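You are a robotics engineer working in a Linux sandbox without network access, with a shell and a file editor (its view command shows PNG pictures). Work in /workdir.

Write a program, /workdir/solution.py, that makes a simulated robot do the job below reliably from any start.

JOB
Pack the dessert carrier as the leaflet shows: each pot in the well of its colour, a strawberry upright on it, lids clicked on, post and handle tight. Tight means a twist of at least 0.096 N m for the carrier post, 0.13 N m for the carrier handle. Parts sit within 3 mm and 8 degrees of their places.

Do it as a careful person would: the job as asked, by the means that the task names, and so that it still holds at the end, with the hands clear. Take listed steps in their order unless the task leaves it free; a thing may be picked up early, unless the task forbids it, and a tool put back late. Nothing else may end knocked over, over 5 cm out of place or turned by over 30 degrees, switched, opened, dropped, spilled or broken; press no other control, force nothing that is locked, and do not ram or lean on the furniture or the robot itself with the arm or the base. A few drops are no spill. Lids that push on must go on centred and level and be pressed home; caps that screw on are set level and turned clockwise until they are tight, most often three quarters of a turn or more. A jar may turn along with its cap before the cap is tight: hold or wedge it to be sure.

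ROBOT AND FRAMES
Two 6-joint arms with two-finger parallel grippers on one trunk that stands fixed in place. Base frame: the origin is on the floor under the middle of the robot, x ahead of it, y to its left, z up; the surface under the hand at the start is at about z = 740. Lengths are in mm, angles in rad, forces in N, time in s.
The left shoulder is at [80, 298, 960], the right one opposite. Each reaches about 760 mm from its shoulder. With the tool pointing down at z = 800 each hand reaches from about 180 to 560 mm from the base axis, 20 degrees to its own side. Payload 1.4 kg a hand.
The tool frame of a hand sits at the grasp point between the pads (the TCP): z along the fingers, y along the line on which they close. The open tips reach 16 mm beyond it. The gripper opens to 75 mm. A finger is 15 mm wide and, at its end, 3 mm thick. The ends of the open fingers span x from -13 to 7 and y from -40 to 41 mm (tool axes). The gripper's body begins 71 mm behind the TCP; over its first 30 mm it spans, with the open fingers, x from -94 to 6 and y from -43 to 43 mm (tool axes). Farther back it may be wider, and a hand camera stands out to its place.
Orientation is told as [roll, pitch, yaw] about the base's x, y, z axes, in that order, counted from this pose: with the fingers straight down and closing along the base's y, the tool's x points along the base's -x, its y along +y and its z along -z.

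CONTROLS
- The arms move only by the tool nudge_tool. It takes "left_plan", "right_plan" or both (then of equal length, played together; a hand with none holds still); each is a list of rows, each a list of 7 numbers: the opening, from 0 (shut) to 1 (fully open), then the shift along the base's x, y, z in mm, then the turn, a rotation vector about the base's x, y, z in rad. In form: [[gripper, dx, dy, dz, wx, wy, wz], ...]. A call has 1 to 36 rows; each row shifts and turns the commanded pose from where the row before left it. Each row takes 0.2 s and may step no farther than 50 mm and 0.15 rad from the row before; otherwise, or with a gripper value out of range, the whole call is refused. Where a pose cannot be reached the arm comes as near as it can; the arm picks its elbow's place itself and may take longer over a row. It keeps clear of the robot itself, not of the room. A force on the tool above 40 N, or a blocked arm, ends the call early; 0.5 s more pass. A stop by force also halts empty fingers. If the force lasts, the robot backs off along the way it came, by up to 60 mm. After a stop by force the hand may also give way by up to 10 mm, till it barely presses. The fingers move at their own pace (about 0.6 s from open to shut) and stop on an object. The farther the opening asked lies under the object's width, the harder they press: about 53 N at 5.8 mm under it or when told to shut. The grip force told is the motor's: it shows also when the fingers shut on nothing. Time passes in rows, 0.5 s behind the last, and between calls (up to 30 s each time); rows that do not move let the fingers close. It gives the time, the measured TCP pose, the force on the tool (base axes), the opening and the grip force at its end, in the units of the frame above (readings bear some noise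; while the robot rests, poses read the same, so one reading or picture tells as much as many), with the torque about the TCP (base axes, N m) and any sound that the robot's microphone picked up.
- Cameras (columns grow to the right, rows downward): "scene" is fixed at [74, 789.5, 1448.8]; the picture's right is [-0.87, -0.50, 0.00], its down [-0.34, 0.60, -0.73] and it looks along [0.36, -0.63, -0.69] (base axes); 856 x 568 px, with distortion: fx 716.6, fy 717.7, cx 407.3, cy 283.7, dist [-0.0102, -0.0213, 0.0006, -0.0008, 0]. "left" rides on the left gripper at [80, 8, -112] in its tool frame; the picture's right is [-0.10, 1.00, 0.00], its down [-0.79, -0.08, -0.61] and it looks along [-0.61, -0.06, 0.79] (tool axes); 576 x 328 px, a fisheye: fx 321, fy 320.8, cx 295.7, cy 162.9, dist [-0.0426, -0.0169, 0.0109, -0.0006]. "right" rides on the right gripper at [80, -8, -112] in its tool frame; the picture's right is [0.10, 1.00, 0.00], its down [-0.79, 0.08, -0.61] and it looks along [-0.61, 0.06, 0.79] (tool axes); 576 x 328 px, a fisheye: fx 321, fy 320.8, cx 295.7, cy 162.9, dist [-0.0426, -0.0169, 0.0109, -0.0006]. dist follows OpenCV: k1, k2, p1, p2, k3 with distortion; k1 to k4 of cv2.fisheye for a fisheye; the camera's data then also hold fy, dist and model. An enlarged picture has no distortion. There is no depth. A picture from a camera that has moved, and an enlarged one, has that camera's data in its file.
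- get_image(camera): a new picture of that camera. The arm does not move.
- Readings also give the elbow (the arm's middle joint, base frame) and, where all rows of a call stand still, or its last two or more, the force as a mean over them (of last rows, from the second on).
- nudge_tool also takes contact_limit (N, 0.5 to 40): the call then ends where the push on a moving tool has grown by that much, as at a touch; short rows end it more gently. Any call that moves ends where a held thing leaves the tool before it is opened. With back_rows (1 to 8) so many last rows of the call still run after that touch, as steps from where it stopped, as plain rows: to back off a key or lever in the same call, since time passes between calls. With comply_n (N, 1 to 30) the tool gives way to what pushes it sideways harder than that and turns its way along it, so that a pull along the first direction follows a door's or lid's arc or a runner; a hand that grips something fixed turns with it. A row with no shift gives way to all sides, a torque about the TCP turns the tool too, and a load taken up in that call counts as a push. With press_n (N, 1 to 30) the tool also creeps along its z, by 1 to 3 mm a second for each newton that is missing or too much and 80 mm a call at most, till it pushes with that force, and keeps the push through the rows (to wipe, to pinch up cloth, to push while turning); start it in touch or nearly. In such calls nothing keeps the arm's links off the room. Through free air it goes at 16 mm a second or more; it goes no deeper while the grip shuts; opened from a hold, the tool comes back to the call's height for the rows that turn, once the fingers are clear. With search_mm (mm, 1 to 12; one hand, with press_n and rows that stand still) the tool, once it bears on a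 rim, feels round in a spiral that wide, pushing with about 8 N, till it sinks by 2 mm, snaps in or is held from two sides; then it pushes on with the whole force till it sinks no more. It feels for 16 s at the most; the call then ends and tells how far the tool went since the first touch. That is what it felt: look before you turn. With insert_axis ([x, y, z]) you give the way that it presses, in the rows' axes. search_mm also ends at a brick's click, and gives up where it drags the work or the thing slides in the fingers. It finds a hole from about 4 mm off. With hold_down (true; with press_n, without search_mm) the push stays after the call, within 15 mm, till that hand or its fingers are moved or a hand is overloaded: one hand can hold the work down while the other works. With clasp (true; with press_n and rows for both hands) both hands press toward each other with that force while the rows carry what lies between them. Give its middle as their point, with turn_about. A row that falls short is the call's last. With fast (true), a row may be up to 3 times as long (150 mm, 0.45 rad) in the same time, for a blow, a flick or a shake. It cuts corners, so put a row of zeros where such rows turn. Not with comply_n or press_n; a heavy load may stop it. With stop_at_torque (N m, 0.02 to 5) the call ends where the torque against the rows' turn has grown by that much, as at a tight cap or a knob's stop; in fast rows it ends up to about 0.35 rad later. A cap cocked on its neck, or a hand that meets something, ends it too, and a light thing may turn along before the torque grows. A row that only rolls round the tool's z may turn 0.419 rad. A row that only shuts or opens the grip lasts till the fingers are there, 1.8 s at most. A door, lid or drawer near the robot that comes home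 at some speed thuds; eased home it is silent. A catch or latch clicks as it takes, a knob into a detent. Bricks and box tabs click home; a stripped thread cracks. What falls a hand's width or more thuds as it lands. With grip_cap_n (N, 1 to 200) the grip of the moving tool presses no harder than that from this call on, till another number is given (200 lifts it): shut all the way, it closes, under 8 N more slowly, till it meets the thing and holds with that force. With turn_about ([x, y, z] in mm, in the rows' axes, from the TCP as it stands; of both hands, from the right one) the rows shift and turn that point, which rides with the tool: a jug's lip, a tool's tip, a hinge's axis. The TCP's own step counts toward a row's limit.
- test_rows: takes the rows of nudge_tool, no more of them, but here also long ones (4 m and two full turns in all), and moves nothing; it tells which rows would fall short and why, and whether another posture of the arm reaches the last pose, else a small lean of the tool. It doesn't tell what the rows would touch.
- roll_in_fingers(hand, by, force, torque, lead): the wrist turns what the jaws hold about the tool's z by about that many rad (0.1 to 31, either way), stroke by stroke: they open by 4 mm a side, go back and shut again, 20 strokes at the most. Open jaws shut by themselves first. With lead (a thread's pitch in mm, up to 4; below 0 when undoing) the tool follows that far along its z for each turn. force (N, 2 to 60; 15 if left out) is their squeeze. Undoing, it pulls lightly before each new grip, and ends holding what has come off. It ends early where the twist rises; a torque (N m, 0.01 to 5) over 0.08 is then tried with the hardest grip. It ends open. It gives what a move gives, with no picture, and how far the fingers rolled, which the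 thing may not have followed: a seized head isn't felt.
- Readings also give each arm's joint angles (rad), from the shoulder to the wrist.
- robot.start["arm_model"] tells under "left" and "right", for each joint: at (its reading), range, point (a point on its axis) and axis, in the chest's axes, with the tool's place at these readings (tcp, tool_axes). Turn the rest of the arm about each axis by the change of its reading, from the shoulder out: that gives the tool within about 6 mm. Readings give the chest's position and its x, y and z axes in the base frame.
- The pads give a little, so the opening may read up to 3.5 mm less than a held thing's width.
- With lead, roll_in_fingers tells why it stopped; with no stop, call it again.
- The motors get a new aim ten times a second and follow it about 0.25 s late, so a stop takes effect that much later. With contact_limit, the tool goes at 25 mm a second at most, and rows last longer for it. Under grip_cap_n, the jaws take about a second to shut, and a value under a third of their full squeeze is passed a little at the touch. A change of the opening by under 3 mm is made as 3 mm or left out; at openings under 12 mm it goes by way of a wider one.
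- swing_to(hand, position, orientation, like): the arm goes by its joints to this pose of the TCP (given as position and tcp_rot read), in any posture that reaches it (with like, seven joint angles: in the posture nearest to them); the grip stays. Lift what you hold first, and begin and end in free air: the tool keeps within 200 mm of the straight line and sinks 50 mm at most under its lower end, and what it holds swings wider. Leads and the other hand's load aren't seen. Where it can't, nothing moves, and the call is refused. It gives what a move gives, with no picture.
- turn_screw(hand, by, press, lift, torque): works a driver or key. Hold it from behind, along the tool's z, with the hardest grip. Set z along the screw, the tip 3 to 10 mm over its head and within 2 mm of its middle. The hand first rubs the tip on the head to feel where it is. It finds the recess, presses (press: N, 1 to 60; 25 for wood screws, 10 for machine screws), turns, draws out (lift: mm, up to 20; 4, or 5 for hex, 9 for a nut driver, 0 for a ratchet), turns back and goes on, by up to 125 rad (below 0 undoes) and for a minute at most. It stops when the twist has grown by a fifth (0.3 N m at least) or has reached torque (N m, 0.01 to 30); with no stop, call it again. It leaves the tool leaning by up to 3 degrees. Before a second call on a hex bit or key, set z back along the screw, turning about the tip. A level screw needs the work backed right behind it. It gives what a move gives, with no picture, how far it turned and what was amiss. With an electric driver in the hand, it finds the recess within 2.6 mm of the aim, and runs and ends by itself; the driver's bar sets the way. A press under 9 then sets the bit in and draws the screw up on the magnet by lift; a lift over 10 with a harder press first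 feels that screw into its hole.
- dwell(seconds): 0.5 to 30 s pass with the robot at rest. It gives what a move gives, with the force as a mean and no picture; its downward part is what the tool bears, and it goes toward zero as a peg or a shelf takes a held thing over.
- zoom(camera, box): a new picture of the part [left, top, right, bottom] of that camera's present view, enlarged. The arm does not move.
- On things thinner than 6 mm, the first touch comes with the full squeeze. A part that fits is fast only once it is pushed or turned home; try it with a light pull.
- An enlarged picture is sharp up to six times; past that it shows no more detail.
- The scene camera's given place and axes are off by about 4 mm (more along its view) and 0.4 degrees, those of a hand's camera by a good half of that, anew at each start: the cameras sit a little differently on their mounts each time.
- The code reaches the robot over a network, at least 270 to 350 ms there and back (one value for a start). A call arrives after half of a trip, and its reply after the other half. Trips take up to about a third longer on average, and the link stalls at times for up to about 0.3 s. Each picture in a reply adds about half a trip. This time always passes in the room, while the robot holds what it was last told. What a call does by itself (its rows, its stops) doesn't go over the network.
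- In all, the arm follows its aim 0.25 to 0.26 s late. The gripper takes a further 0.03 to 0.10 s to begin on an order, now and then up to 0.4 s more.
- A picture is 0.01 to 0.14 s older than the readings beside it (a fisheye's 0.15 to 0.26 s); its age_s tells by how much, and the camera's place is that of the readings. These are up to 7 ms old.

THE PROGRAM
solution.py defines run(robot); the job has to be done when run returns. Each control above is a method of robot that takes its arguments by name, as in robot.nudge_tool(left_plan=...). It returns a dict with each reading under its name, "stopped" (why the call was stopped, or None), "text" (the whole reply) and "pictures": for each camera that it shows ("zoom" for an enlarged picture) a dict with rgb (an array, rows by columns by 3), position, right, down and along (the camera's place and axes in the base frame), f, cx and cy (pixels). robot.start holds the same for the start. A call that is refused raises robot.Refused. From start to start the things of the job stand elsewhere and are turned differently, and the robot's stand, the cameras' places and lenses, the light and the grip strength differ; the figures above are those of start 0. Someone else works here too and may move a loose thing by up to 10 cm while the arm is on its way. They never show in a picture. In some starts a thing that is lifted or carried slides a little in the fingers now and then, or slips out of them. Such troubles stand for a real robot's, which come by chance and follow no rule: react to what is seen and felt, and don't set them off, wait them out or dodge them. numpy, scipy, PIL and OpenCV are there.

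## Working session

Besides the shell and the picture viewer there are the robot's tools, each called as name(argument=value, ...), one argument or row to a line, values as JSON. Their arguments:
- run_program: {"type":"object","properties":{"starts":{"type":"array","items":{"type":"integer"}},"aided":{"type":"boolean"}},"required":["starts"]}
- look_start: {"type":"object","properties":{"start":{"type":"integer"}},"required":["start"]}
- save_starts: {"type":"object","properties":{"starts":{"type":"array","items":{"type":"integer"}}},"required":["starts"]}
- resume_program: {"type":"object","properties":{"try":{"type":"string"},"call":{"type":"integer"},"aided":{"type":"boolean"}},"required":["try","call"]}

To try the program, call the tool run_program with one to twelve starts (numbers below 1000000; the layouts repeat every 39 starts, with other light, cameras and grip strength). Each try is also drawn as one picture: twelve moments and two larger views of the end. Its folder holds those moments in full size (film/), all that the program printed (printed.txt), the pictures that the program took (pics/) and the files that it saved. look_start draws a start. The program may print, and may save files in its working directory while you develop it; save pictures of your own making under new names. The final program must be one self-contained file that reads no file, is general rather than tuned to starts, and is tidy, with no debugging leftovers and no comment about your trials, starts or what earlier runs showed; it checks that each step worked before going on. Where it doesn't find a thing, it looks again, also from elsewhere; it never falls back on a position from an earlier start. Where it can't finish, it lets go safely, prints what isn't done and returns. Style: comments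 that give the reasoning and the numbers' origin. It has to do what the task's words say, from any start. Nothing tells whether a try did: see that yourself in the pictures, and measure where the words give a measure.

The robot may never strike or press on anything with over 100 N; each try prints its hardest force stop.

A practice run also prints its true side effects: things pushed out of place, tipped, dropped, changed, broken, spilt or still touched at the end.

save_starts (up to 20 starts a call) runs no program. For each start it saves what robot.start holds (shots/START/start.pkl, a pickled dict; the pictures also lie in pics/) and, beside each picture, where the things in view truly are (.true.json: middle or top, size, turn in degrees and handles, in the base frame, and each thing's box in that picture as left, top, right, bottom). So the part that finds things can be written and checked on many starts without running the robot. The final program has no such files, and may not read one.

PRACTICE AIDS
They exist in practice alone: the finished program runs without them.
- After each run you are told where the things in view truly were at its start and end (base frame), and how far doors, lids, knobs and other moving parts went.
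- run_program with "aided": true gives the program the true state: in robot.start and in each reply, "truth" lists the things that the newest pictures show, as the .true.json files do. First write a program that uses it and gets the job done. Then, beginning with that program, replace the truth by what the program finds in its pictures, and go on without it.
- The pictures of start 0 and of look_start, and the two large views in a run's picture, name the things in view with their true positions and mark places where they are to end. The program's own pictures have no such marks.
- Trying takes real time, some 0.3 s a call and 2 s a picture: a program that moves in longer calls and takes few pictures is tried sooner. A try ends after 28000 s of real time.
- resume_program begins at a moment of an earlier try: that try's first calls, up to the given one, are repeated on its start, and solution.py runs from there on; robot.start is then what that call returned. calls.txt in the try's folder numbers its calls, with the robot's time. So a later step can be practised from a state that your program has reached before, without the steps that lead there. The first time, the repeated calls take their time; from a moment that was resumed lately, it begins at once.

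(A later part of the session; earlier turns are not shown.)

View /workdir/runs/050_start357/film.png

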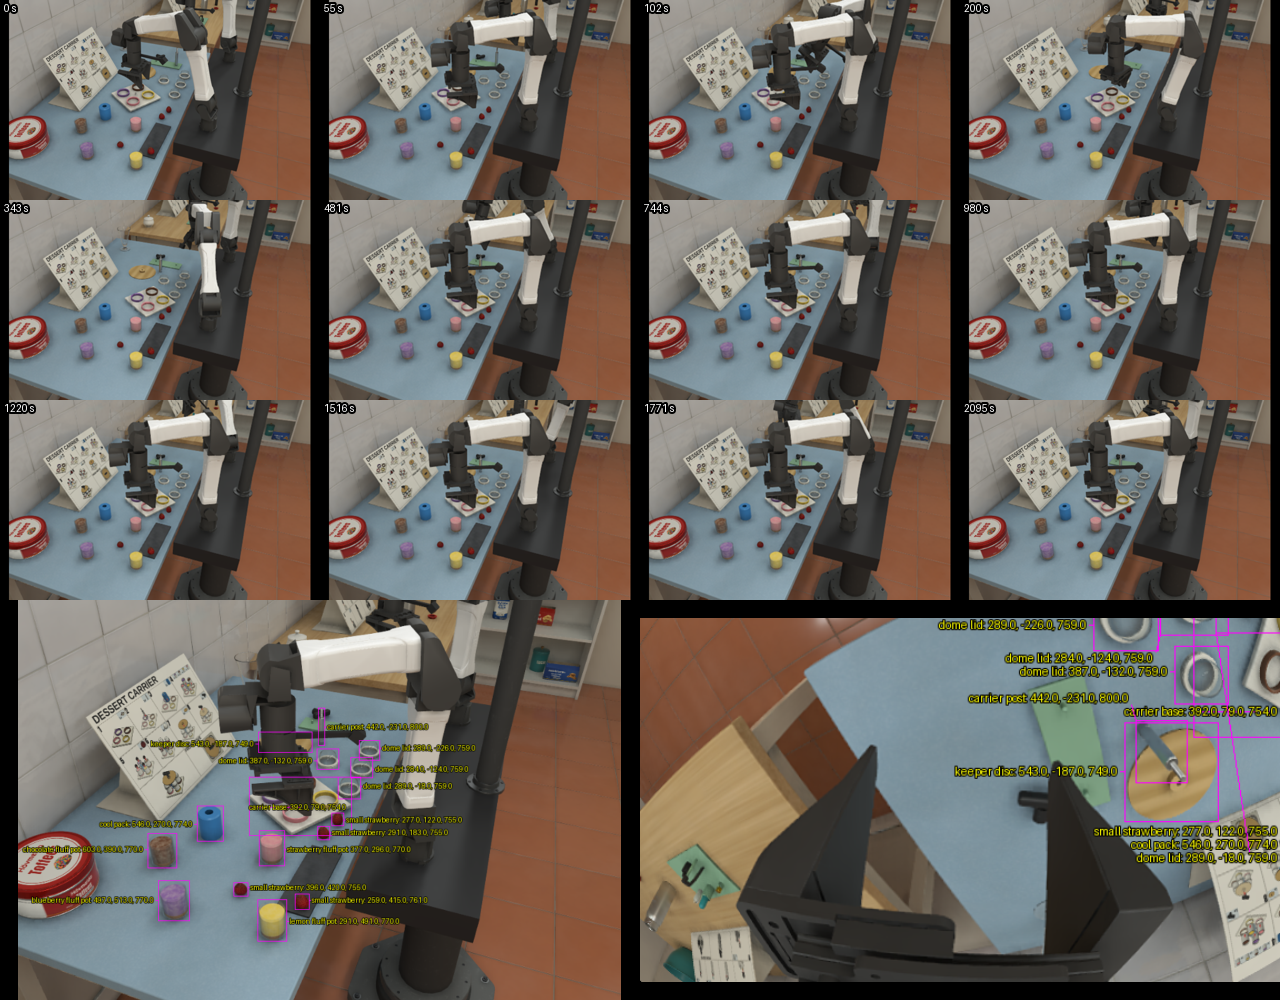

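```bash
cd /workdir && cat src/e_world.py
```

```text
# --------------------------------------------------------------- calibration

def calibrate(arms, base):
    """Fit both arms' error models to all the sightings of the base and of known places; gives the base's pose."""
    size = len(ERROR_SPREAD)
    data = [[np.array(column) for column in zip(*arm.sightings)] for arm in arms]

    def residuals(x):
        out = [x[:-3]]
        for k, arm in enumerate(arms):
            if arm.sightings:
                q, in_camera, whiten, known = data[k]
                place = np.where(np.isnan(known), upright(*x[-3:-1], yaw=x[-1]), known)
                seen = arm.tool(q, x[k * size:(k + 1) * size] * ERROR_SPREAD) @ arm.mount @ in_camera
                miss = np.c_[(seen - place)[:, :3, 3], rotvec(seen[:, :3, :3] @ place[:, :3, :3].transpose(0, 2, 1))]
                out.append(np.einsum("nij,nj->ni", whiten, miss).ravel())
        return np.concatenate(out)

    first = np.r_[np.ravel([arm.errors / ERROR_SPREAD for arm in arms]), base[:2, 3], yaw_of(base)]
    x = least_squares(residuals, first, loss="soft_l1", f_scale=2.0, x_scale="jac", max_nfev=15).x
    for k, arm in enumerate(arms):
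        arm.errors = x[k * size:(k + 1) * size] * ERROR_SPREAD
    return upright(*x[-3:-1], yaw=x[-1])


def note_sighting(view, frame, cover, known=np.full((4, 4), np.nan)):
    """Keep a sighting of the base, or of a known place; joint play adds about 0.8 mm and 3 mrad to the fit's doubt."""
    whiten = np.linalg.inv(np.linalg.cholesky(cover + np.diag([0.8, 0.8, 0.6, 0.003, 0.003, 0.003]) ** 2))
    view.arm.sightings.append((view.q, inv(view.frame) @ frame, whiten, known))


# ----------------------------------------------------------------- obstacles

# The slab on which the arms stand overhangs the table; its size is measured in pictures.
SLAB_FRONT, SLAB_END = 160.0, 430.0
SLAB = Body(rounded_box((120, SLAB_END, 30), 0.5, (SLAB_FRONT - 120, 0, 830)), GLOOM, ("table", "floor", "brown", "pink"), 400)


def column(body):
    """An upright prism, with a rounded rectangle for its ground plan, that holds the body."""
    flat = body.points[:, :2].astype(np.float32)
    centre, size, degrees = cv2.minAreaRect(flat)
    spare = size[0] * size[1] - cv2.contourArea(cv2.convexHull(flat))
    corner = min(np.sqrt(max(spare, 0) / (4 - np.pi)), min(size) / 2)
    return np.array(centre), rot(np.radians(degrees) * UP)[:2, :2], np.array(size) / 2 - corner, corner, body.points[:, 2].max()


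def beside(points, column):
    """How far points (x, y) lie outside a column's ground plan."""
    centre, axes, half, corner, _ = column
    local = abs((points - centre) @ axes) - half
    return norm(np.maximum(local, 0)) + np.minimum(local.max(-1), 0) - corner


def box_points(low, high, step):
    grid = np.stack(np.meshgrid(*(np.linspace(a, b, int((b - a) / step) + 2) for a, b in zip(low, high))), -1).reshape(-1, 3)
    return grid[((grid == low) | (grid == high)).any(1)]


def hand_points(opening):
    """Points on the fingers, the gripper's body and motor, and the camera with its bracket, as pictures show them."""
    fingers = np.array([a + share * (b - a) for side in (1, -1) for a, b in itertools.pairwise(finger(opening, side))
                        for share in np.linspace(0, 1, int((a[0, 2] - b[0, 2]) / 9) + 1, endpoint=False)])
    root = box_points((-95, opening / 2, -66), (-76, opening / 2 + 26, -50), 30)
    camera = apply(pose((88, 0, -122), rot([0, np.pi / 4, 0])), box_points((-12, -13, -12), (12, 13, 12), 20))
    return np.vstack([fingers.reshape(-1, 3), (fingers[:, :2] + fingers[:, 2:]).reshape(-1, 3) / 2, root, root * [1, -1, 1],
                      box_points((-94, -43, -101), (7, 43, -66), 18), box_points((-74, -30, -200), (-14, 30, -125), 40),
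                      box_points((8, -13, -128), (72, 13, -117), 27), camera])


WRIST_MOTOR = box_points((-146, -33, -203), (-84, 33, -133), 34)  # juts out, and does not roll with the tool


# ----------------------------------------------------------------- the world

DEV_FITS = []  # DEV
FARTHEST = 730.0  # from an arm's foot: nothing that lies further off can be a part of the job


class Thing:
    """A thing on the table, as far as the pictures bear it out, or in a hand, or packed."""

    def __init__(self, kind, frame, doubt):
        self.kind, self.frame, self.doubt, self.trust = kind, frame, doubt, 0.0
        self.view, self.latest = None, frame  # the last view of it, and its pose by that view alone
        self.hold = None  # its pose in the tool's frame, while it is held
        self.seat = None  # its pose in the base's frame, once it is packed
        self.turned = 0.0  # how far it has been screwed on
        self.inspected = False  # whether it has been seen from three sides since it last moved

    def solids(self):
        return placed(self.kind.solids, self.frame)

    def middle(self):
        return apply(self.frame, UP * self.kind.height / 2)


class World:
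    """Where everything is."""

    def __init__(self, robot):
        self.robot, self.arms = robot, [Arm(robot, name) for name in ("left", "right")]
        self.arms[0].partner, self.arms[1].partner = self.arms[::-1]
        self.base, self.kinds = None, list(KINDS)
        self.sighted, self.packed = [], []
        self.blanks = []  # (kind, place) of sightings that a closer look did not bear out
        self.failed = []  # the tool's poses at grasps that came to nothing
        self.upset = set()  # kinds of which one has slipped out of the fingers, or has been missed by them
        self.bare, self.green = np.zeros((2, *GRID.shape[:2]), np.float32)  # where table and board have been seen
        self.votes = np.zeros((len(WELLS), len(FLAVOURS)))  # for each well's colour
        self.scenery = np.full(GRID.shape[:2], np.inf)  # how far off the leaflet and the like are

    def wanted(self, kind):
        """How many things of a kind should be lying on the table."""
        taken = self.packed + self.fallen() + [arm.held for arm in self.arms if arm.held]
        taken += [thing for thing in self.sighted if thing.kind is HANDLE and kind is LAID_HANDLE]
        return kind.number - sum(thing.kind.name == kind.name for thing in taken)

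    def fallen(self):
        return [thing for thing in self.sighted if thing.kind is not thing.kind.upright]

    def loose(self, *kinds):
        """The best attested things on the table."""
        return [thing for kind in kinds or self.kinds for thing in
                sorted((one for one in self.sighted if one.kind is kind), key=lambda one: -one.trust)[:max(self.wanted(kind), 0)]]

    def solids(self, without=()):
        things = self.loose() + self.fallen() + self.packed + ([self.base] if self.base else [])
        return [body for thing in things if thing not in without for body in thing.solids()]

    def stacked(self, frame):
        """What is packed in the same well as a place: it lies between the fingers, and is no obstacle."""
        return [thing for thing in self.packed if norm(thing.seat[:2, 3]) > 20 > norm((thing.frame - frame)[:2, 3])]

    def columns(self, without=()):
        feet = [Body(lathe([(50, -100), (50, 40)], arm.root)) for arm in self.arms]
        return [column(body) for body in self.solids(without) + self.board() + placed([SLAB], pose((3, 0, 0))) + feet]

    def clearance(self, arm, q, points, columns, enough=30.0):
        """For each posture of an arm: how near its wrist and some points of its tool come to anything."""
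        parts = ((arm.tool(q), points), (arm.tool(q * (np.arange(6) != ROLL)), WRIST_MOTOR))
        points = np.concatenate([one @ np.swapaxes(at[..., :3, :3], -1, -2) + at[..., None, :3, 3] for at, one in parts], -2)
        x, y, z = np.moveaxis(points, -1, 0)
        cell = np.moveaxis(((points[..., :2] - GRID[0, 0]) / GRID_STEP).astype(int).clip(0, np.array(GRID.shape[:2]) - 1), -1, 0)
        least = np.minimum(3 * (z - TABLE), enough)  # flat tops are known better than the places of things
        least = np.minimum(least, np.maximum(self.scenery[tuple(cell)], z - TABLE - 300))
        for one in columns:
            reach = abs(one[1]) @ one[2] + one[3] + enough
            near = (z < one[4] + enough) & (abs(x - one[0][0]) < reach[0]) & (abs(y - one[0][1]) < reach[1])
            if near.any():
                side, over = beside(points[near, :2], one), (z[near] - one[4]) * (3 if one[4] < TABLE + 10 else 1)
                least[near] = np.minimum(least[near], np.where(np.minimum(side, over) > 0, np.hypot(side, over), np.maximum(side, over)))
        return least.min(-1)

    def screens(self, view, point, reach, without=()):
        """The solids that may hide something within reach of a point."""
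        eye, found = view.frame[:3, 3], []
        held = view.arm.held
        solids = self.solids(without) + ([] if held in (None, *without) else placed(held.kind.solids, view.arm.tool(view.q) @ held.hold))
        for body in solids:
            middle = body.points.mean(0)
            share = (middle - eye) @ (point - eye) / norm(point - eye) ** 2
            if 0 < share < 1 and norm(eye + share * (point - eye) - middle) < reach + norm(body.points - middle).max():
                found.append(body)
        return found + [SLAB] * bool(eye[0] < SLAB_FRONT)

    def sight(self, view, thing, spread, screens=(), **options):
        """Fit a thing to a view, from where it is thought to be."""
        screens = [*screens, *self.screens(view, thing.middle(), thing.kind.radius, [thing, self.base])]
        return locate(view, thing.kind, thing.frame, spread, screens=screens, **options)

    def forget(self, thing):
        self.sighted = [one for one in self.sighted if one is not thing]

    def dismiss(self, thing):
        self.forget(thing)
        self.blanks.append((thing.kind.upright, thing.frame[:2, 3]))

    def dismissed(self, kind, places):
        return np.any([norm(places - place) < 25 for one, place in self.blanks if one is kind], 0)

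    def move_base(self, frame):
        self.base.frame = frame
        for thing in self.packed:
            thing.frame = frame @ thing.seat

    def note_wells(self, view, base):
        """Count the colours on the wells' rings while they are empty; older views fade, as the base may turn."""
        if not any(thing.kind in POTS.values() for thing in self.packed):
            uv = view.project(apply(base, [lathe([(31.5, 12)], well) for well in WELLS]))
            self.votes = 0.7 * self.votes + np.transpose([(view.share((name,), uv) * view.visible(uv)).sum(1) for name in FLAVOURS])

    def well(self, colour):
        """The well of a colour, by the order of the four that the pictures bear out best."""
        order = max(itertools.permutations(range(len(WELLS))), key=lambda order: self.votes[order, range(len(WELLS))].sum())
        return WELLS[order[FLAVOURS.index(colour)]]

    def note_bare(self, view):
        self.bare = np.maximum(self.bare, ground(view, ("table",), 0)[0])
        self.green = np.maximum(self.green, ground(view, ("green",), BOARD_TOP)[0])

    def note_lifted(self, thing):
        """Where a thing stood on the table itself, the table is bare."""
        if thing.frame[2, 3] < TABLE + 3:
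            self.bare[beside(GRID, column(thing.solids()[0])) < 9] = 1

    def board(self):
        """The green board that the post comes on, and its two pegs; nothing if it has not been seen."""
        cells = GRID[largest_patch(cv2.erode(self.green, np.ones((3, 3))) > 0.5)]
        if len(cells) < 250:
            return []
        centre, axes, half = column(Body(np.c_[cells, cells[:, 0]]))[:3]
        along = axes[:, half.argmax()]
        frame = upright(*centre, yaw=np.arctan2(along[1], along[0]))
        return placed([Body(rounded_box((100, 35, 4), 1, (0, 0, 4)))]
                      + [Body(lathe([(5, 8), (5, 22)], (x, 0, 0))) for x in (-PEG_OFFSET, PEG_OFFSET)], frame)

    def table_top(self):
        """The bare table on the grid, without stray patches of its colour."""
        _, labels, stats, _ = cv2.connectedComponentsWithStats((self.bare > 0.5).astype(np.uint8))
        return (labels > 0) & (stats[labels, cv2.CC_STAT_AREA] > 0.1 * (labels > 0).sum())

    def workspace(self, margin):
        """The part of the grid where the things of the job can be: within the table's outline, and not too far off."""
        on_table = within(GRID[self.table_top()].astype(np.float32), GRID.reshape(-1, 2), margin).reshape(GRID.shape[:2])
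        return on_table & (np.min([norm(GRID - arm.root[:2]) for arm in self.arms], 0) < FARTHEST)

    def map_scenery(self):
        """Great patches at the back where no table shows are the leaflet and the like: note how far away they are."""
        top = self.table_top()
        unknown = ~top & np.maximum.accumulate(top)
        for one in self.columns():
            unknown &= beside(GRID, one) > 25
        great = cv2.morphologyEx(unknown.astype(np.uint8), cv2.MORPH_OPEN, ring(0, 60)(around(60)).astype(np.uint8))
        outside, inside = (cv2.distanceTransform(mask, cv2.DIST_L2, 5) * GRID_STEP for mask in (1 - great, great))
        self.scenery = np.maximum(outside, 3.0 * (inside < 14))  # the fringe is mostly shadow: tight, but not barred

    def observe(self, view):
        """Bring the map of loose things up to date with a view."""
        self.note_bare(view)
        eye, plate = view.frame[:3, 3], column(self.base.solids()[0])
        free = self.workspace(0)
        for one in self.fallen():
            free &= norm(GRID - one.frame[:2, 3]) > one.kind.radius + 10
        for kind in filter(self.wanted, self.kinds):
            where = free & ~self.dismissed(kind, GRID) & (beside(GRID, plate) > 10 if kind in POTS.values() else True)
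            for _, frame in kind.spot(view, PROOF[kind][0], where):
                known = [one for one in self.sighted if one.kind is kind and norm(one.frame[:2, 3] - frame[:2, 3]) < 26 + 0.3 * kind.radius]
                frame = self.supported(view, kind, frame)
                screens = self.screens(view, apply(frame, UP * kind.height / 2), kind.radius, known)
                fit = locate(view, kind, frame, (6, 1.5, 0.005, 0.1), (6, 4, 2.5), screens)
                if kind is POST and not proven(kind, fit):  # on its peg it may lean by 9 degrees; the marks find its tip
                    away, tip = heading(np.arctan2(*(frame[:3, 3] - eye)[1::-1])), pose(UP * kind.height)
                    fit = best_fit(locate(view, kind, nudged(frame @ tip, np.r_[0, 0, 0, lean * away]) @ inv(tip),
                                          (6, 1.5, 0.02, 0), (6, 4, 2.5), screens) for lean in (-0.13, 0.13))
                shaded = frame[0, 3] < SLAB_FRONT + 40  # the slab's shadow blurs outlines
                if proven(kind, fit, 0.8 if shaded else 1) and not self.dismissed(kind, fit.frame[:2, 3]):
                    ray = fit.frame[:3, 3] - eye
                    doubt = 0.01 * norm(ray) ** 2 / abs(ray[2]) * np.sqrt(sum(body.count for body in kind.bodies) / fit.count)
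                    self.merge(known[0] if known else None, Thing(kind, fit.frame, doubt), view)
            for thing in [one for one in self.sighted if one.kind is kind and one.view is not view]:
                self.miss(thing, view)

    def miss(self, thing, view):
        """Trust a thing less that should have been spotted in a view; forget it only if its very colour is gone."""
        eye, middle = view.frame[:3, 3], thing.middle()
        rim = middle + lathe([(thing.kind.radius + 10, 0)])[::9]
        if (norm(middle - eye) < min(480, 2 * (eye - middle)[2]) and view.visible(view.project(rim)).all()
                and not any(body.covers(eye, rim).any() for body in self.screens(view, middle, thing.kind.radius, [thing]))
                and not proven(thing.kind, self.sight(view, thing, (4, 1, 0.005, 0.05)))):
            height, region, names, _ = thing.kind.marks[0]
            area = around(thing.kind.radius + 10).reshape(-1, 2)
            marked = apply(thing.frame @ inv(thing.kind.rests), np.insert(area[region(area)], 2, height, axis=1))
            thing.trust -= 1.5 if view.share(names, view.project(marked)).mean() < 0.35 else 0.4 * thing.trust
            if thing.trust <= 0:
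                self.forget(thing)

    def merge(self, known, seen, view):
        if known is None:
            known = seen
            self.sighted.append(seen)
        else:
            seen.frame = aligned(seen.frame, known.frame, seen.kind.period)
            step = gap(seen.frame, known.frame)
            # The nearer picture counts for much more, since its errors are not independent of the others'.
            share = known.doubt ** 4 / (known.doubt ** 4 + seen.doubt ** 4)
            known.frame, known.doubt = nudged(known.frame, share * step), min(known.doubt, seen.doubt)
        known.trust, known.view, known.latest = min(known.trust + 1, 2.5), view, seen.frame

    def supported(self, view, kind, frame):
        """A spotted thing's pose, drawn up the line of sight if it turns out to rest on the slate or the board."""
        ray = view.frame[:3, 3] - frame[:3, 3]
        if kind is BERRY:
            higher = shifted(frame, ray * MAT_TOP / ray[2])
            uv = view.project(higher[:3, 3] + lathe([(18, 0)]))
            dark, table = (view.share(names, uv).mean() for names in (GLOOM, ("table",)))
            return higher if dark > table else frame
        if kind is LAID_HANDLE:
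            higher = shifted(frame, ray * BOARD_TOP / ray[2])
            weight = apply(higher, (0, -7, 0))[:2]
            return higher if any(beside(weight, column(body)) < 3 for body in self.board()) else frame
        return frame

    # -- fallen things

    def strays(self, kind, views, where=True):
        """The points where some views agree on a patch of a kind's colour that nothing on the map accounts for, best first."""
        fall = FALLS[kind]
        alike = [one for one in self.loose() + self.packed if one.kind in FALLS and FALLS[one.kind].colour == fall.colour]
        for view in views:
            view.classes["stray"] = view.classes[fall.colour].copy()
            for body in (body for one in alike + [self.base] * (fall.colour == "white") for body in one.solids()):
                outline = view.project(body.outline(view.frame[:3, 3])[0])
                if view.visible(outline).any():
                    cv2.fillPoly(view.classes["stray"], [np.rint(outline).astype(np.int32)], 0)
                    cv2.polylines(view.classes["stray"], [np.rint(outline).astype(np.int32)], True, 0, 7)
            patches = cv2.connectedComponents((view.classes["stray"] > 64).astype(np.uint8))[1]
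            uv = view.project(np.insert(GRID[self.scenery < GRID_STEP], 2, TABLE, axis=1))
            u, v = uv[view.visible(uv)].astype(int).T
            view.classes["stray"][np.isin(patches, patches[v, u])] = 0  # these are parts of the scenery
        inner, outer = (ring(*radii)(around(fall.patch + 20)).astype(np.float32)
                        for radii in ((0, fall.patch), (fall.patch + 8, fall.patch + 20)))
        columns, heights, scores = self.columns(), np.arange(8, 100, 9), []
        support = np.max([(beside(GRID, one) < fall.width / 2) * (one[4] - TABLE) for one in columns if one[4] < 830], 0)
        for height in heights:
            share, seen = np.sum([ground(view, ("stray",), height) for view in views], 0)
            score = average(share / np.maximum(seen, 1.5), inner / inner.sum() - outer / outer.sum())
            scores.append(score * (height < support + fall.width / 2 + 12))
        scores, found = np.array(scores) * (where & self.workspace(10) & (self.scenery > 0) & ~self.dismissed(kind, GRID)), []
        while len(found) < 4 and scores.max() > 0.04:
            level, *cell = np.unravel_index(scores.argmax(), scores.shape)
            found.append(np.r_[GRID[tuple(cell)], TABLE + heights[level]])
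            say("stray", kind.name, round(scores.max(), 2), found[-1])  # DEV
            scores[:, norm(GRID - GRID[tuple(cell)]) < fall.patch + 30] = 0
        return found

    def fit_any_way(self, kind, views, point):
        """The kind and frame of a thing that some views show round a point, however it lies; None if they show none."""
        fall, fits = FALLS[kind], []
        screens = [self.screens(view, point, fall.patch, [self.base, *self.stacked(pose(point))]) for view in views]
        for tilt, turn in np.radians(fall.rests):
            for yaw in RING[::3 if kind is POST else 6 if tilt % np.pi or kind is BERRY else len(RING)]:
                centre = pose(point, rot(yaw * UP) @ rot([0, tilt, 0]) @ rot(turn * UP))

                def own(x, shift=0.0):
                    return shifted(nudged(centre, x[:6]), shift) @ pose(-UP * fall.middle)

                hiding = [placed(bodies, inv(own(np.zeros(6)))) + fall.bodies * (kind is POST) for bodies in screens]
                # Each view may be a millimetre or two adrift of the others.
                fit = Fit(lambda x: [(view, inv(view.frame) @ own(x, x[6 + 3 * k:9 + 3 * k]), fall.bodies, hiding[k])
                                     for k, view in enumerate(views)], [8] * 3 + [0.25] * 3 + [1.2] * 3 * len(views), (16, 8, 4, 2))
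                fit.frame = own(fit.x)
                if kind in POTS.values() and self.upside_down(views, fit.frame):
                    fit.frame = fit.frame @ pose(UP * (2 + FLUFF_TOP), DOWN_AXES)
                fit.found = self.resting(kind, fit.frame)
                fits += [fit] * bool(fit.found)
        fit = max(fits, key=lambda one: one.score, default=None)
        say("anyway", kind.name, point, fit and (round(fit.support, 2), fit.count, fit.frame[:3, 2], fit.found[1][:3, 3], np.round(fit.score), np.round(max([f.score for f in fits if (f.found[0] is kind) != (fit.found[0] is kind)], default=-99))))  # DEV
        DEV_FITS[:] = fits  # DEV
        return fit.found if fit and fit.support > (0.7 if kind is BERRY else 0.45) and fit.count > 30 else None

    @staticmethod
    def upside_down(views, frame):
        """Whether a pot's biscuit base, the end that differs more from its middle, is at the top of a frame."""
        outward, colours = lathe([(1, 0)]) @ frame[:3, :3].T, []
        for view in views:
            eye = view.frame[:3, 3] - frame[:3, 3]
            uv = view.project(apply(frame, lathe([(24.9, z) for z in (6, 27, 47)]))).reshape(3, -1, 2)
            facing = (outward @ eye > 0.35 * norm(eye)) & view.visible(uv).all(0)
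            colours.append(log_colour(view.colours(uv[:, facing]), view.table))
        colours = np.concatenate(colours, -1)
        low, middle, high = np.median(colours, -1).T * [1, 1, 0.3] if colours.size else np.zeros((3, 3))
        return norm(high - middle) > norm(low - middle)

    def resting(self, kind, frame):
        """For a thing whose own frame has any tilt: the fitting kind and its level frame; None if nothing bears it up there."""
        axis, middle = frame[:3, 2] * (np.sign(frame[2, 2]) if kind is PACK else 1), apply(frame, UP * FALLS[kind].middle)
        degrees = round(np.degrees(np.arccos(axis[2].clip(-1, 1))))
        degrees = 0 if degrees < (20 if kind is BERRY else 7) else 180 if degrees > 168 else degrees
        fallen = tilted(kind, degrees)
        height = middle[2] - apply(fallen.lying, UP * FALLS[kind].middle)[2] - TABLE
        tops = [one[4] - TABLE for one in self.columns() if one[4] < 830 and beside(middle[:2], one) < fallen.radius]
        if not -6 < height < max([MAT_TOP] + tops) + 5:
            return None
        level = upright(*middle[:2], TABLE + height * (height > 3.5), np.arctan2(axis[1], axis[0]))
        return fallen if degrees else kind, level
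```

```bash
cd /workdir && sed -n 1,360p src/f_hands.py
```

```text
# ------------------------------------------------------------------ handling

LEANS = np.array([-0.33, -0.18, 0.0, 0.13, 0.26, 0.4, 0.55, 0.7, 0.8, 0.89, 0.96, 1.08])
LEAN_COSTS = 8 * (LEANS - 0.26) ** 2  # a slight lean gives the best view and the most room behind the fingers
YAWS = np.linspace(0, 2 * np.pi, 36, endpoint=False)


class Grip(NamedTuple):
    """How a kind of thing is held, in mm and N."""
    low: float      # the finger tips' height over its underside
    depth: float    # the tool's z at which its axis crosses the pads
    width: float
    opening: float  # of the fingers on their way to it
    force: float
    yaws: tuple = tuple(YAWS)
    aside: float = 0.0  # from its axis to the pads, away from the camera


GRIPS = {BASE: Grip(18.5, 10, 8, 30, 200), POST: Grip(70, 3, 18, 44, 40), PACK: Grip(51, 4, 54, 75, 30),
         **dict.fromkeys(POTS.values(), Grip(32, 4, 54, 75, 20)), BERRY: Grip(6.5, 10, 27, 39, 1),
         LID: Grip(14, 8, 49.6, 70, 1), DISC: Grip(6, 9, 32, 56, 40),
         HANDLE: Grip(27, 7, 20, 42, 40, (0, np.pi)), LAID_HANDLE: Grip(3, 8, 18.5, 38, 40, (0, np.pi), 26)}
# A lying handle can also be moved, though not passed on, by its bar's other end or by its stem:
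# (aside, yaw, and the least and greatest lean at which the fingers clear the rest of it).
SPARE_HOLDS = [(-29, 0, 0.4, 2), (-29, np.pi, 0.4, 2), (-25, np.pi / 2, 0.5, 2), (28, -np.pi / 2, -1, 0.85)]
# Under the lowest cap the fingers shut slowly enough not to dent fruit, and stop at anything from 0.5 to 5.5 N.
# Under 2 N a thing swivels between them, and over 4.6 N a lid is too oval for its pot.
SQUEEZES = {BERRY: (1.9, np.inf), LID: (1.9, 4.6)}
# Where to try next when a part does not go into its hole: each try covers about 1.3 mm round itself.
PECKS = [np.zeros(3)] + [radius * heading((k + radius / 4) * np.pi / 3) for radius in (2.0, 3.8) for k in range(6)]
HAND_LENGTH = WRIST + TCP_FROM_WRIST[2]
LOOK_BACK = 70.0  # from this far back along the fingers the camera sees all of a thing and what is round it
# Lookouts (azimuth, reach, lean, turn) that cover an arm's half of the table, and others for a second look.
# The first shows the slab's corner, and the last what lies close to the slab.
LOOKOUTS = [(0.0, 190, 0, 1.3), (0.75, 200), (0.4, 330, 0.22), (-0.15, 340, 0.22), (-0.05, 190), (-0.75, 250), (-0.3, 210, 0, -1.1)]
OTHER_LOOKOUTS = [(0.3, 200, 0, -1.5), (1.2, 260), (0.9, 380, 0.2, -1.0), (0.1, 400, 0.2, 1.0),
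                  (-0.2, 400, 0.2, -1.0), (-0.7, 400, 0.25), (-0.9, 330, 0.1, 1.2)]
BLOCKED = 100.0  # a cost that rules a pose out
TOUCH = 2.0  # N; enough to overcome the joints' uneven friction, and far under the 7 N that dents fruit


def grasp(grip, yaw, lean):
    """The tool's pose in the frame of an upright thing."""
    axes = hand_axes(yaw, lean)
    tips = finger(0, 1)[0] @ axes.T
    return pose(-axes @ [2.0, 0, grip.depth] * [1, 1, 0] + UP * (grip.low - tips[:, 2].min()) + grip.aside * heading(yaw), axes)


def grasps(grip, yaws):
    return np.array([[grasp(grip, yaw, lean) for yaw in yaws] for lean in LEANS])


def holds(kind):
    """The ways to take a thing from the table, by lean and yaw, and a cost that rules some of them out."""
    shapes = grasps(GRIPS[kind], GRIPS[kind].yaws)
    barred = np.zeros(shapes.shape[:2])
    for aside, yaw, least, most in SPARE_HOLDS * (kind is LAID_HANDLE):
        shapes = np.hstack([shapes, grasps(GRIPS[kind]._replace(aside=aside), [yaw])])
        barred = np.c_[barred, BLOCKED * ((LEANS < least) | (LEANS > most))]
    return shapes, barred


@functools.cache
def tilted(kind, degrees):
    """The kind of a thing whose top has tipped toward +x; its frame is level, and under the place to grip it."""
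    fall = FALLS[kind]
    lying = pose(axes=rot([0, np.radians(degrees), 0])) @ pose(-UP * fall.middle)
    points = np.vstack([body.points for body in placed(kind.bodies if kind is BERRY else kind.solids, lying)])
    middle, symmetric = -points[:, 2].min(), degrees == 180
    lying = shifted(lying, UP * middle)
    fallen = Kind(kind.name, 1, norm(points[:, :2]).max(), np.ptp(points[:, 2]), placed(fall.bodies, lying), [],
                  placed(kind.solids, lying), None if symmetric else 2 * np.pi, stacked=kind is POST)
    fallen.upright, fallen.lying, PROOF[fallen] = kind, lying, (0, 0.4, 14)
    if kind is BERRY:
        fallen.bodies, *fallen.looks = (placed(bodies, lying) for bodies in (kind.bodies, *kind.looks))
    GRIPS[fallen] = Grip(max(middle - 8.5, 2.5), 8, fall.width, min(fall.width + 16 + 5 * (fall.width > 50), OPEN), GRIPS[kind].force,
                         tuple(YAWS) if symmetric else tuple(YAWS[::3]) if kind is BERRY else (0, np.pi))
    return fallen


def righted(kind, hold):
    """How nearly upright a fallen thing can be put down, turned about the jaws' line: a cost, its kind then and its hold."""
    fall, points = FALLS[kind.upright], hand_points(GRIPS[kind].width + 9)
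    if not kind.period:
        hold = hold @ upright(0, 0, 0, yaw_of(inv(hold)))
    elif kind.upright is PACK and abs(kind.lying[2, 2]) < 0.15:  # either of its ends may come up
        hold = hold @ upright(0, 0, 0, np.pi * round(yaw_of(inv(hold)) / np.pi))
    askew = abs(hold[1, 0])  # what lies askew between the jaws can only be taken to a better place
    goals = [((tilt / 14) ** 2, tilt) for tilt in range(0, fall.rights + 1, 5) if askew < 0.25]
    for cost, degrees in goals + [(20 + 4 * askew, fall.rests[0][0])]:
        goal = tilted(kind.upright, degrees)
        tool = goal.lying @ inv(kind.lying) @ inv(hold)
        if apply(tool, points)[:, 2].min() > 1.3 and -0.85 < np.arctan2(-tool[2, 0], -tool[2, 2]) < 1.1:
            return cost, goal, inv(tool)
    return 25, kind, hold


def righting_costs(kind):
    return np.array([[righted(kind, inv(shape))[0] for shape in row] for row in holds(kind)[0]])


def backed(tool, distance):
    return tool @ pose((0, 0, -distance))


def raised(tools, height):
    return pose(UP * height) @ tools


def load_points(kind, hold):
    return apply(hold, np.vstack([body.points[::4] for body in kind.solids]))


class Hands(World):
    """Planning, and moving things from place to place."""

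    def rate(self, arm, tools, opening, columns, way):
        """The cost of working at each of some poses; way(tools) lists the poses on the way there."""
        path = np.stack([tools, *way(tools)], -3)
        q = arm.solve(path)
        room = arm.room(q).min(-1)
        cost, fine = np.full(room.shape, BLOCKED), room > 0
        if fine.any():
            clear = self.clearance(arm, q[fine], hand_points(opening), columns).min(-1)
            cost[fine] = (np.where(clear > 2.5, (np.maximum(16 - clear, 0) / 7) ** 2, BLOCKED)
                          + (np.maximum(0.3 - room[fine], 0) / 0.25) ** 2 + 0.15 * q[fine][:, 0, ROLL] ** 2
                          + (np.maximum(0.9 - q[fine][:, 0, ELBOW], 0) / 0.1) ** 2)  # a stretched arm is hard to steer
        return cost

    def hovering(self, arm, tools):
        """Where to look from before a grasp: further back, leaning no more than 0.55, the camera in front of the slab."""
        excess = np.maximum(np.arcsin(-tools[..., 2, 0]) - 0.55, 0)
        hover = backed(tools, LOOK_BACK + HAND_LENGTH)
        hover[..., :3, :3] = hover[..., :3, :3] @ turns(1, excess)
        hover = backed(hover, -HAND_LENGTH)
        hover[..., 2, 3] += HAND_LENGTH * excess
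        cameras, grasped = (hover @ arm.mount)[..., :3, 3], tools[..., :3, 3]
        swing = turns(1, (np.maximum(SLAB_FRONT + 11 - cameras[..., 0], 0) / (cameras - grasped)[..., 2]).clip(0, 0.6))
        hover[..., :3, 3] -= grasped
        hover[..., :3, :] = swing @ hover[..., :3, :]
        hover[..., :3, 3] += grasped
        return hover

    def rate_pick(self, arm, thing, tools, more=(), gone=()):
        """The cost of picking a thing up at each of some poses, with more columns in the way and some things gone."""
        hover, columns = self.hovering(arm, tools), self.columns([thing, *self.stacked(thing.frame), *gone]) + list(more)
        costs = self.rate(arm, tools, GRIPS[thing.kind].opening, columns,
                          lambda t: [backed(t, 24), backed(t, 50), hover, raised(t, 35)])
        cameras = hover @ arm.mount
        _, down, along = np.einsum("...ji,...j->i...", cameras[..., :3, :3], thing.middle() - cameras[..., :3, 3])
        unseen = (down / along < -0.45) | (cameras[..., 0, 3] < SLAB_FRONT + 5)
        for failed in self.failed:
            costs += 4 * (abs(tools - failed)[..., :3, :] < (0.3, 0.3, 0.3, 15)).all((-2, -1))
        return costs + 0.05 * abs(hover - backed(tools, LOOK_BACK))[..., 0, 3] + BLOCKED * unseen

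    def rate_put(self, arm, kind, target, tools, entry):
        return self.rate(arm, tools, GRIPS[kind].width + 9, self.columns(self.stacked(target)),
                         lambda t: [backed(t, 25), backed(t, 50), raised(t, entry / 2), raised(t, entry + 14)])

    @staticmethod
    def bulk(arm):
        """Points on the hand and on what it holds."""
        points = hand_points(max(arm.opening, arm.width))
        return np.vstack([points, load_points(arm.held.kind, arm.held.hold)]) if arm.held else points

    def roomy(self, arm, tool, clear):
        q = arm.solve(tool)
        return arm.room(q) > 0 and self.clearance(arm, q, self.bulk(arm), self.columns([arm.held])) > clear

    def travel(self, arm, goal):
        """Go to a pose, rising on the way as far as it takes to stay clear of everything."""
        start, points, columns, best = arm.tool(), self.bulk(arm), self.columns([arm.held]), None
        # On a long way it keeps above all the loose parts, whether the map has them or not.
        drop = -min((points @ end[2, :3]).min() for end in (start, goal))
        least = (TABLE + PACK.height + 20 + drop) * (norm(gap(goal, start)[:2]) > 60)
        for height in np.unique(np.maximum((0, 830, 865, 900, 940, 980, 1020), least)):
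            up, over = arm.above(start, height), arm.above(goal, height)
            legs = [arm.line(start, up), arm.sweep(arm.solve(up), arm.solve(over)), arm.line(over, goal)]
            clear = self.clearance(arm, np.vstack(legs), points, columns)
            gone = np.r_[0, np.cumsum(norm(np.diff(arm.tool(np.vstack(legs))[:, :3, 3], axis=0)))]
            # Close quarters at either end can't be helped; away from the ends the hand needs 26 mm.
            short = (np.minimum(26, np.minimum(clear[0] + 0.12 * gone, clear[-1] + 0.12 * (gone[-1] - gone))) - clear).max()
            if best is None or short < best[0] - 1:
                best = short, legs
            if short < 3:
                break
        say("travel", arm.name, height, round(best[0], 1), goal[:3, 3])  # DEV
        arm.parked = False
        gently = arm.held and arm.held.kind.upright in SQUEEZES  # what is so lightly held must not be flung about
        if not arm.glide(*best[1], speed=24 if gently else 46):
            raise Trouble(f"the {arm.name} arm did not get to its goal")

    def lookout(self, arm, azimuth, reach, lean=0.0, turn=0.0):
        """A pose high over the table; azimuth and turn count outward from straight ahead."""
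        return pose(arm.root * [1, 1, 0] + reach * heading(-arm.side * azimuth) + 1020 * UP,
                    hand_axes(-arm.side * (azimuth + turn), lean))

    def park(self, *arms):
        for arm in arms:
            if not arm.parked:
                self.travel(arm, self.lookout(arm, 0.5, 220))
                arm.parked = True

    def use(self, arm):
        self.park(arm.partner)

    # -- finding things

    def scan(self, arm, places):
        self.use(arm)
        views = []
        for place in places:
            self.travel(arm, self.lookout(arm, *place))
            views.append(arm.look())
        return views

    def survey(self):
        """Look the table over, calibrate cameras and arms on the base, and map the things."""
        for arm in self.arms:
            arm.opening = OPEN
        views = []
        for arm in self.arms:
            views += self.scan(arm, LOOKOUTS)
            arm.calibrate_mount(views[-len(LOOKOUTS):][2:5])
        self.calibrate_on(views)
        for arm in self.arms:
            if not self.base:
                views += self.scan(arm, OTHER_LOOKOUTS)
                self.calibrate_on(views[-len(OTHER_LOOKOUTS):])
        if not self.base:
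            raise Trouble("the carrier base is not to be seen")
        for arm in self.arms:
            self.use(arm)
            for turn, height, lean in ((-1.1, 1050, 0.3), (0, 1020, 0.25), (1.1, 1050, 0.3), (0, 1080, 0.0)):
                goal = self.eyeing(arm, self.base.frame[:3, 3], turn, height, lean)
                if goal is not None:
                    self.travel(arm, goal)
                    views.append(arm.look())
                    self.calibrate_on(views[-1:])
        for view in views[0], views[len(LOOKOUTS)]:
            self.sight_slab(view)
        self.base.frame = calibrate(self.arms, self.base.frame)
        for view in views:
            view.frame = view.arm.tool(view.q) @ view.arm.mount
            self.note_bare(view)
        for view in views:
            keep("survey", view)  # DEV
            self.observe(view)
        self.map_scenery()
        say("world", [(t.kind.name[:4], *map(int, t.frame[:3, 3]), t.trust) for t in self.sighted], self.base.frame[:2, 3])  # DEV

    @staticmethod
    def sight_slab(view):
        """The base alone leaves the map up to 2 cm adrift; the slab's corners, whose places are known, anchor it."""
        view.frame = view.arm.tool(view.q) @ view.arm.mount
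        corner = pose((SLAB_FRONT, -view.arm.side * SLAB_END, 830))
        fit = Fit(lambda x: [(view, inv(view.frame) @ nudged(corner, x) @ inv(corner), [SLAB], [])],
                  [20, 20, 10, 0.02, 0.02, 0.03], (24, 12, 6, 3, 2))
        say("slab", round(fit.support, 2), fit.count, fit.x * DEG)  # DEV
        if fit.count > 50:
            note_sighting(view, nudged(corner, fit.x), fit.cover, corner)

    def eyeing(self, arm, point, turn, height, lean):
        """A pose with the camera at a height and a point in clear view; None if there is none within reach."""
        azimuth = np.arctan2(*(point - arm.root)[1::-1])
        for more in np.arange(0, 0.8, 0.1):
            axes = hand_axes(azimuth + turn * (1 - more), lean + more)
            ray = axes @ [-0.35, 0, 1]  # passes between the picture's edge and the finger tips
            tool = pose(point + ray * (height - point[2]) / ray[2] - axes @ arm.mount[:3, 3], axes)
            eye = apply(tool, arm.mount[:3, 3])
            if self.roomy(arm, tool, 25) and tool[2, 3] > 880 and not (eye[0] < SLAB_FRONT and SLAB.covers(eye, point[None]).any()):
                return tool
        return None

    def calibrate_on(self, views):
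        """Find the base in some views, by its colours or where it is thought to be, and refit the arms to it."""
        for view in views:
            guesses = [frame for _, frame in BASE.spot(view, 0.4)] + ([self.base.frame] if self.base else [])
            fits = [locate(view, BASE, guess, (20, 20, 0.15, 0.15), (12, 8, 5, 3, 2)) for guess in guesses]
            fit = max((fit for fit in fits if fit.support > 0.5 and fit.count > 100), key=lambda fit: fit.score, default=None)
            say("cal", view.arm.name, fit and (round(fit.support, 2), fit.count, fit.x * DEG))  # DEV
            if fit:
                self.base = self.base or Thing(BASE, upright(*fit.frame[:2, 3], yaw=yaw_of(fit.frame)), 0)
                frame = aligned(fit.frame, self.base.frame, BASE.period)
                note_sighting(view, frame, fit.cover)
                self.note_wells(view, frame)
        if self.base:
            self.base.frame = calibrate(self.arms, self.base.frame)

    def look_for(self, kinds, number):
        """Until so many things of some kinds are known, look round, then for fallen ones, and then from elsewhere."""
        def missing():
            return len(self.loose(*kinds)) < number

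        for places in (LOOKOUTS, OTHER_LOOKOUTS):
            views = []
            for arm, place in itertools.product(sorted(self.arms, key=lambda one: one.parked), places):
                if missing():
                    views += self.scan(arm, [place])
                    self.observe(views[-1])
            if missing() and kinds[0] in FALLS:
                for point in self.strays(kinds[0], views):
                    if missing():
                        self.recover(Thing(kinds[0], pose(point - UP * kinds[0].height / 2), 0))

    def search(self, *kinds):
        """The things of some kinds on the table; there has to be one."""
        self.look_for(kinds, 1)
        if not self.loose(*kinds):
            raise Trouble(f"no {kinds[0].name} is to be seen")
        return self.loose(*kinds)

    def take_stock(self):
        """Look for all that the map lacks, since it may be in the way."""
        for kind in KINDS:
            self.look_for([kind], self.wanted(kind))

    def inspect(self, thing):
        """Look at a thing from three sides, and map it however it lies; False if it is not about."""
        kind, point = thing.kind.upright, thing.middle()
        self.empty_hands()
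        self.sighted = [one for one in self.sighted
                        if one.kind.upright is not kind or norm((one.middle() - point)[:2]) > FALLS[kind].patch + 12]
        goals = {}
        for arm in sorted(self.arms, key=lambda one: norm((point - one.root)[:2])):
            arm.opening = OPEN
            sides = {turn: self.eyeing(arm, point, turn, 1010, 0.3) for turn in (-1.2, 1.2, 0, -0.6, 0.6)}
            goals[arm] = [sides[turn] for turn in sorted([turn for turn in sides if sides[turn] is not None][:3])]
        arm, views = max(goals, key=lambda one: min(len(goals[one]), 2)), []
        self.use(arm)
        for goal in goals[arm]:
            self.travel(arm, goal)
            views.append(arm.look())
            keep("inspect " + kind.name, views[-1], point)  # DEV
        for place in self.strays(kind, views, norm(GRID - point[:2]) < 115)[:2] if len(views) > 1 else []:
            found = self.fit_any_way(kind, views, place)
            if found:
                thing.kind, thing.frame, thing.doubt, thing.trust, thing.inspected = *found, 3, 2.5, True
                self.sighted.append(thing)
                return True
        self.dismiss(thing)
        return False

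    def fit_base(self, view, unsure=None):
        """Fit the base, with all that is surely packed on it, to a view."""
        parts, to_camera, guess = [], inv(view.frame), self.base.frame
        for thing in [self.base] + [thing for thing in self.packed if thing is not unsure and thing.kind is not BERRY]:
            # Whatever stands on the base and overlaps it in the picture is in front of it.
            point = thing.middle() if thing is not self.base else 2 * guess[:3, 3] - view.frame[:3, 3]
            screens = self.screens(view, point, 1.5 * thing.kind.radius, [thing, self.base])
            parts.append((inv(guess) @ thing.frame, thing.kind.bodies, placed(screens, inv(thing.frame)) + thing.kind.own_screens))
        fit = Fit(lambda x: [(view, to_camera @ nudged(guess, x) @ seat, *rest) for seat, *rest in parts],
                  [4, 4, 3, 0.008, 0.008, 0.03])
        fit.frame, fit.good = nudged(guess, fit.x), fit.support > 0.4 and fit.count >= 30
        say("base", round(fit.support, 2), fit.count, fit.x * DEG, np.sqrt(np.diag(fit.cover)) * DEG)  # DEV
        keep("base", view, fit.frame, [(t.kind.name, t.seat) for t in self.packed], view.arm.held and (view.arm.held.kind.name, view.arm.held.hold), fit.seen)  # DEV
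        return fit

    def sight_base(self, view, unsure=None):
        """The base's pose as this very view has it, so that the arm's errors cancel in what is aimed at it."""
```

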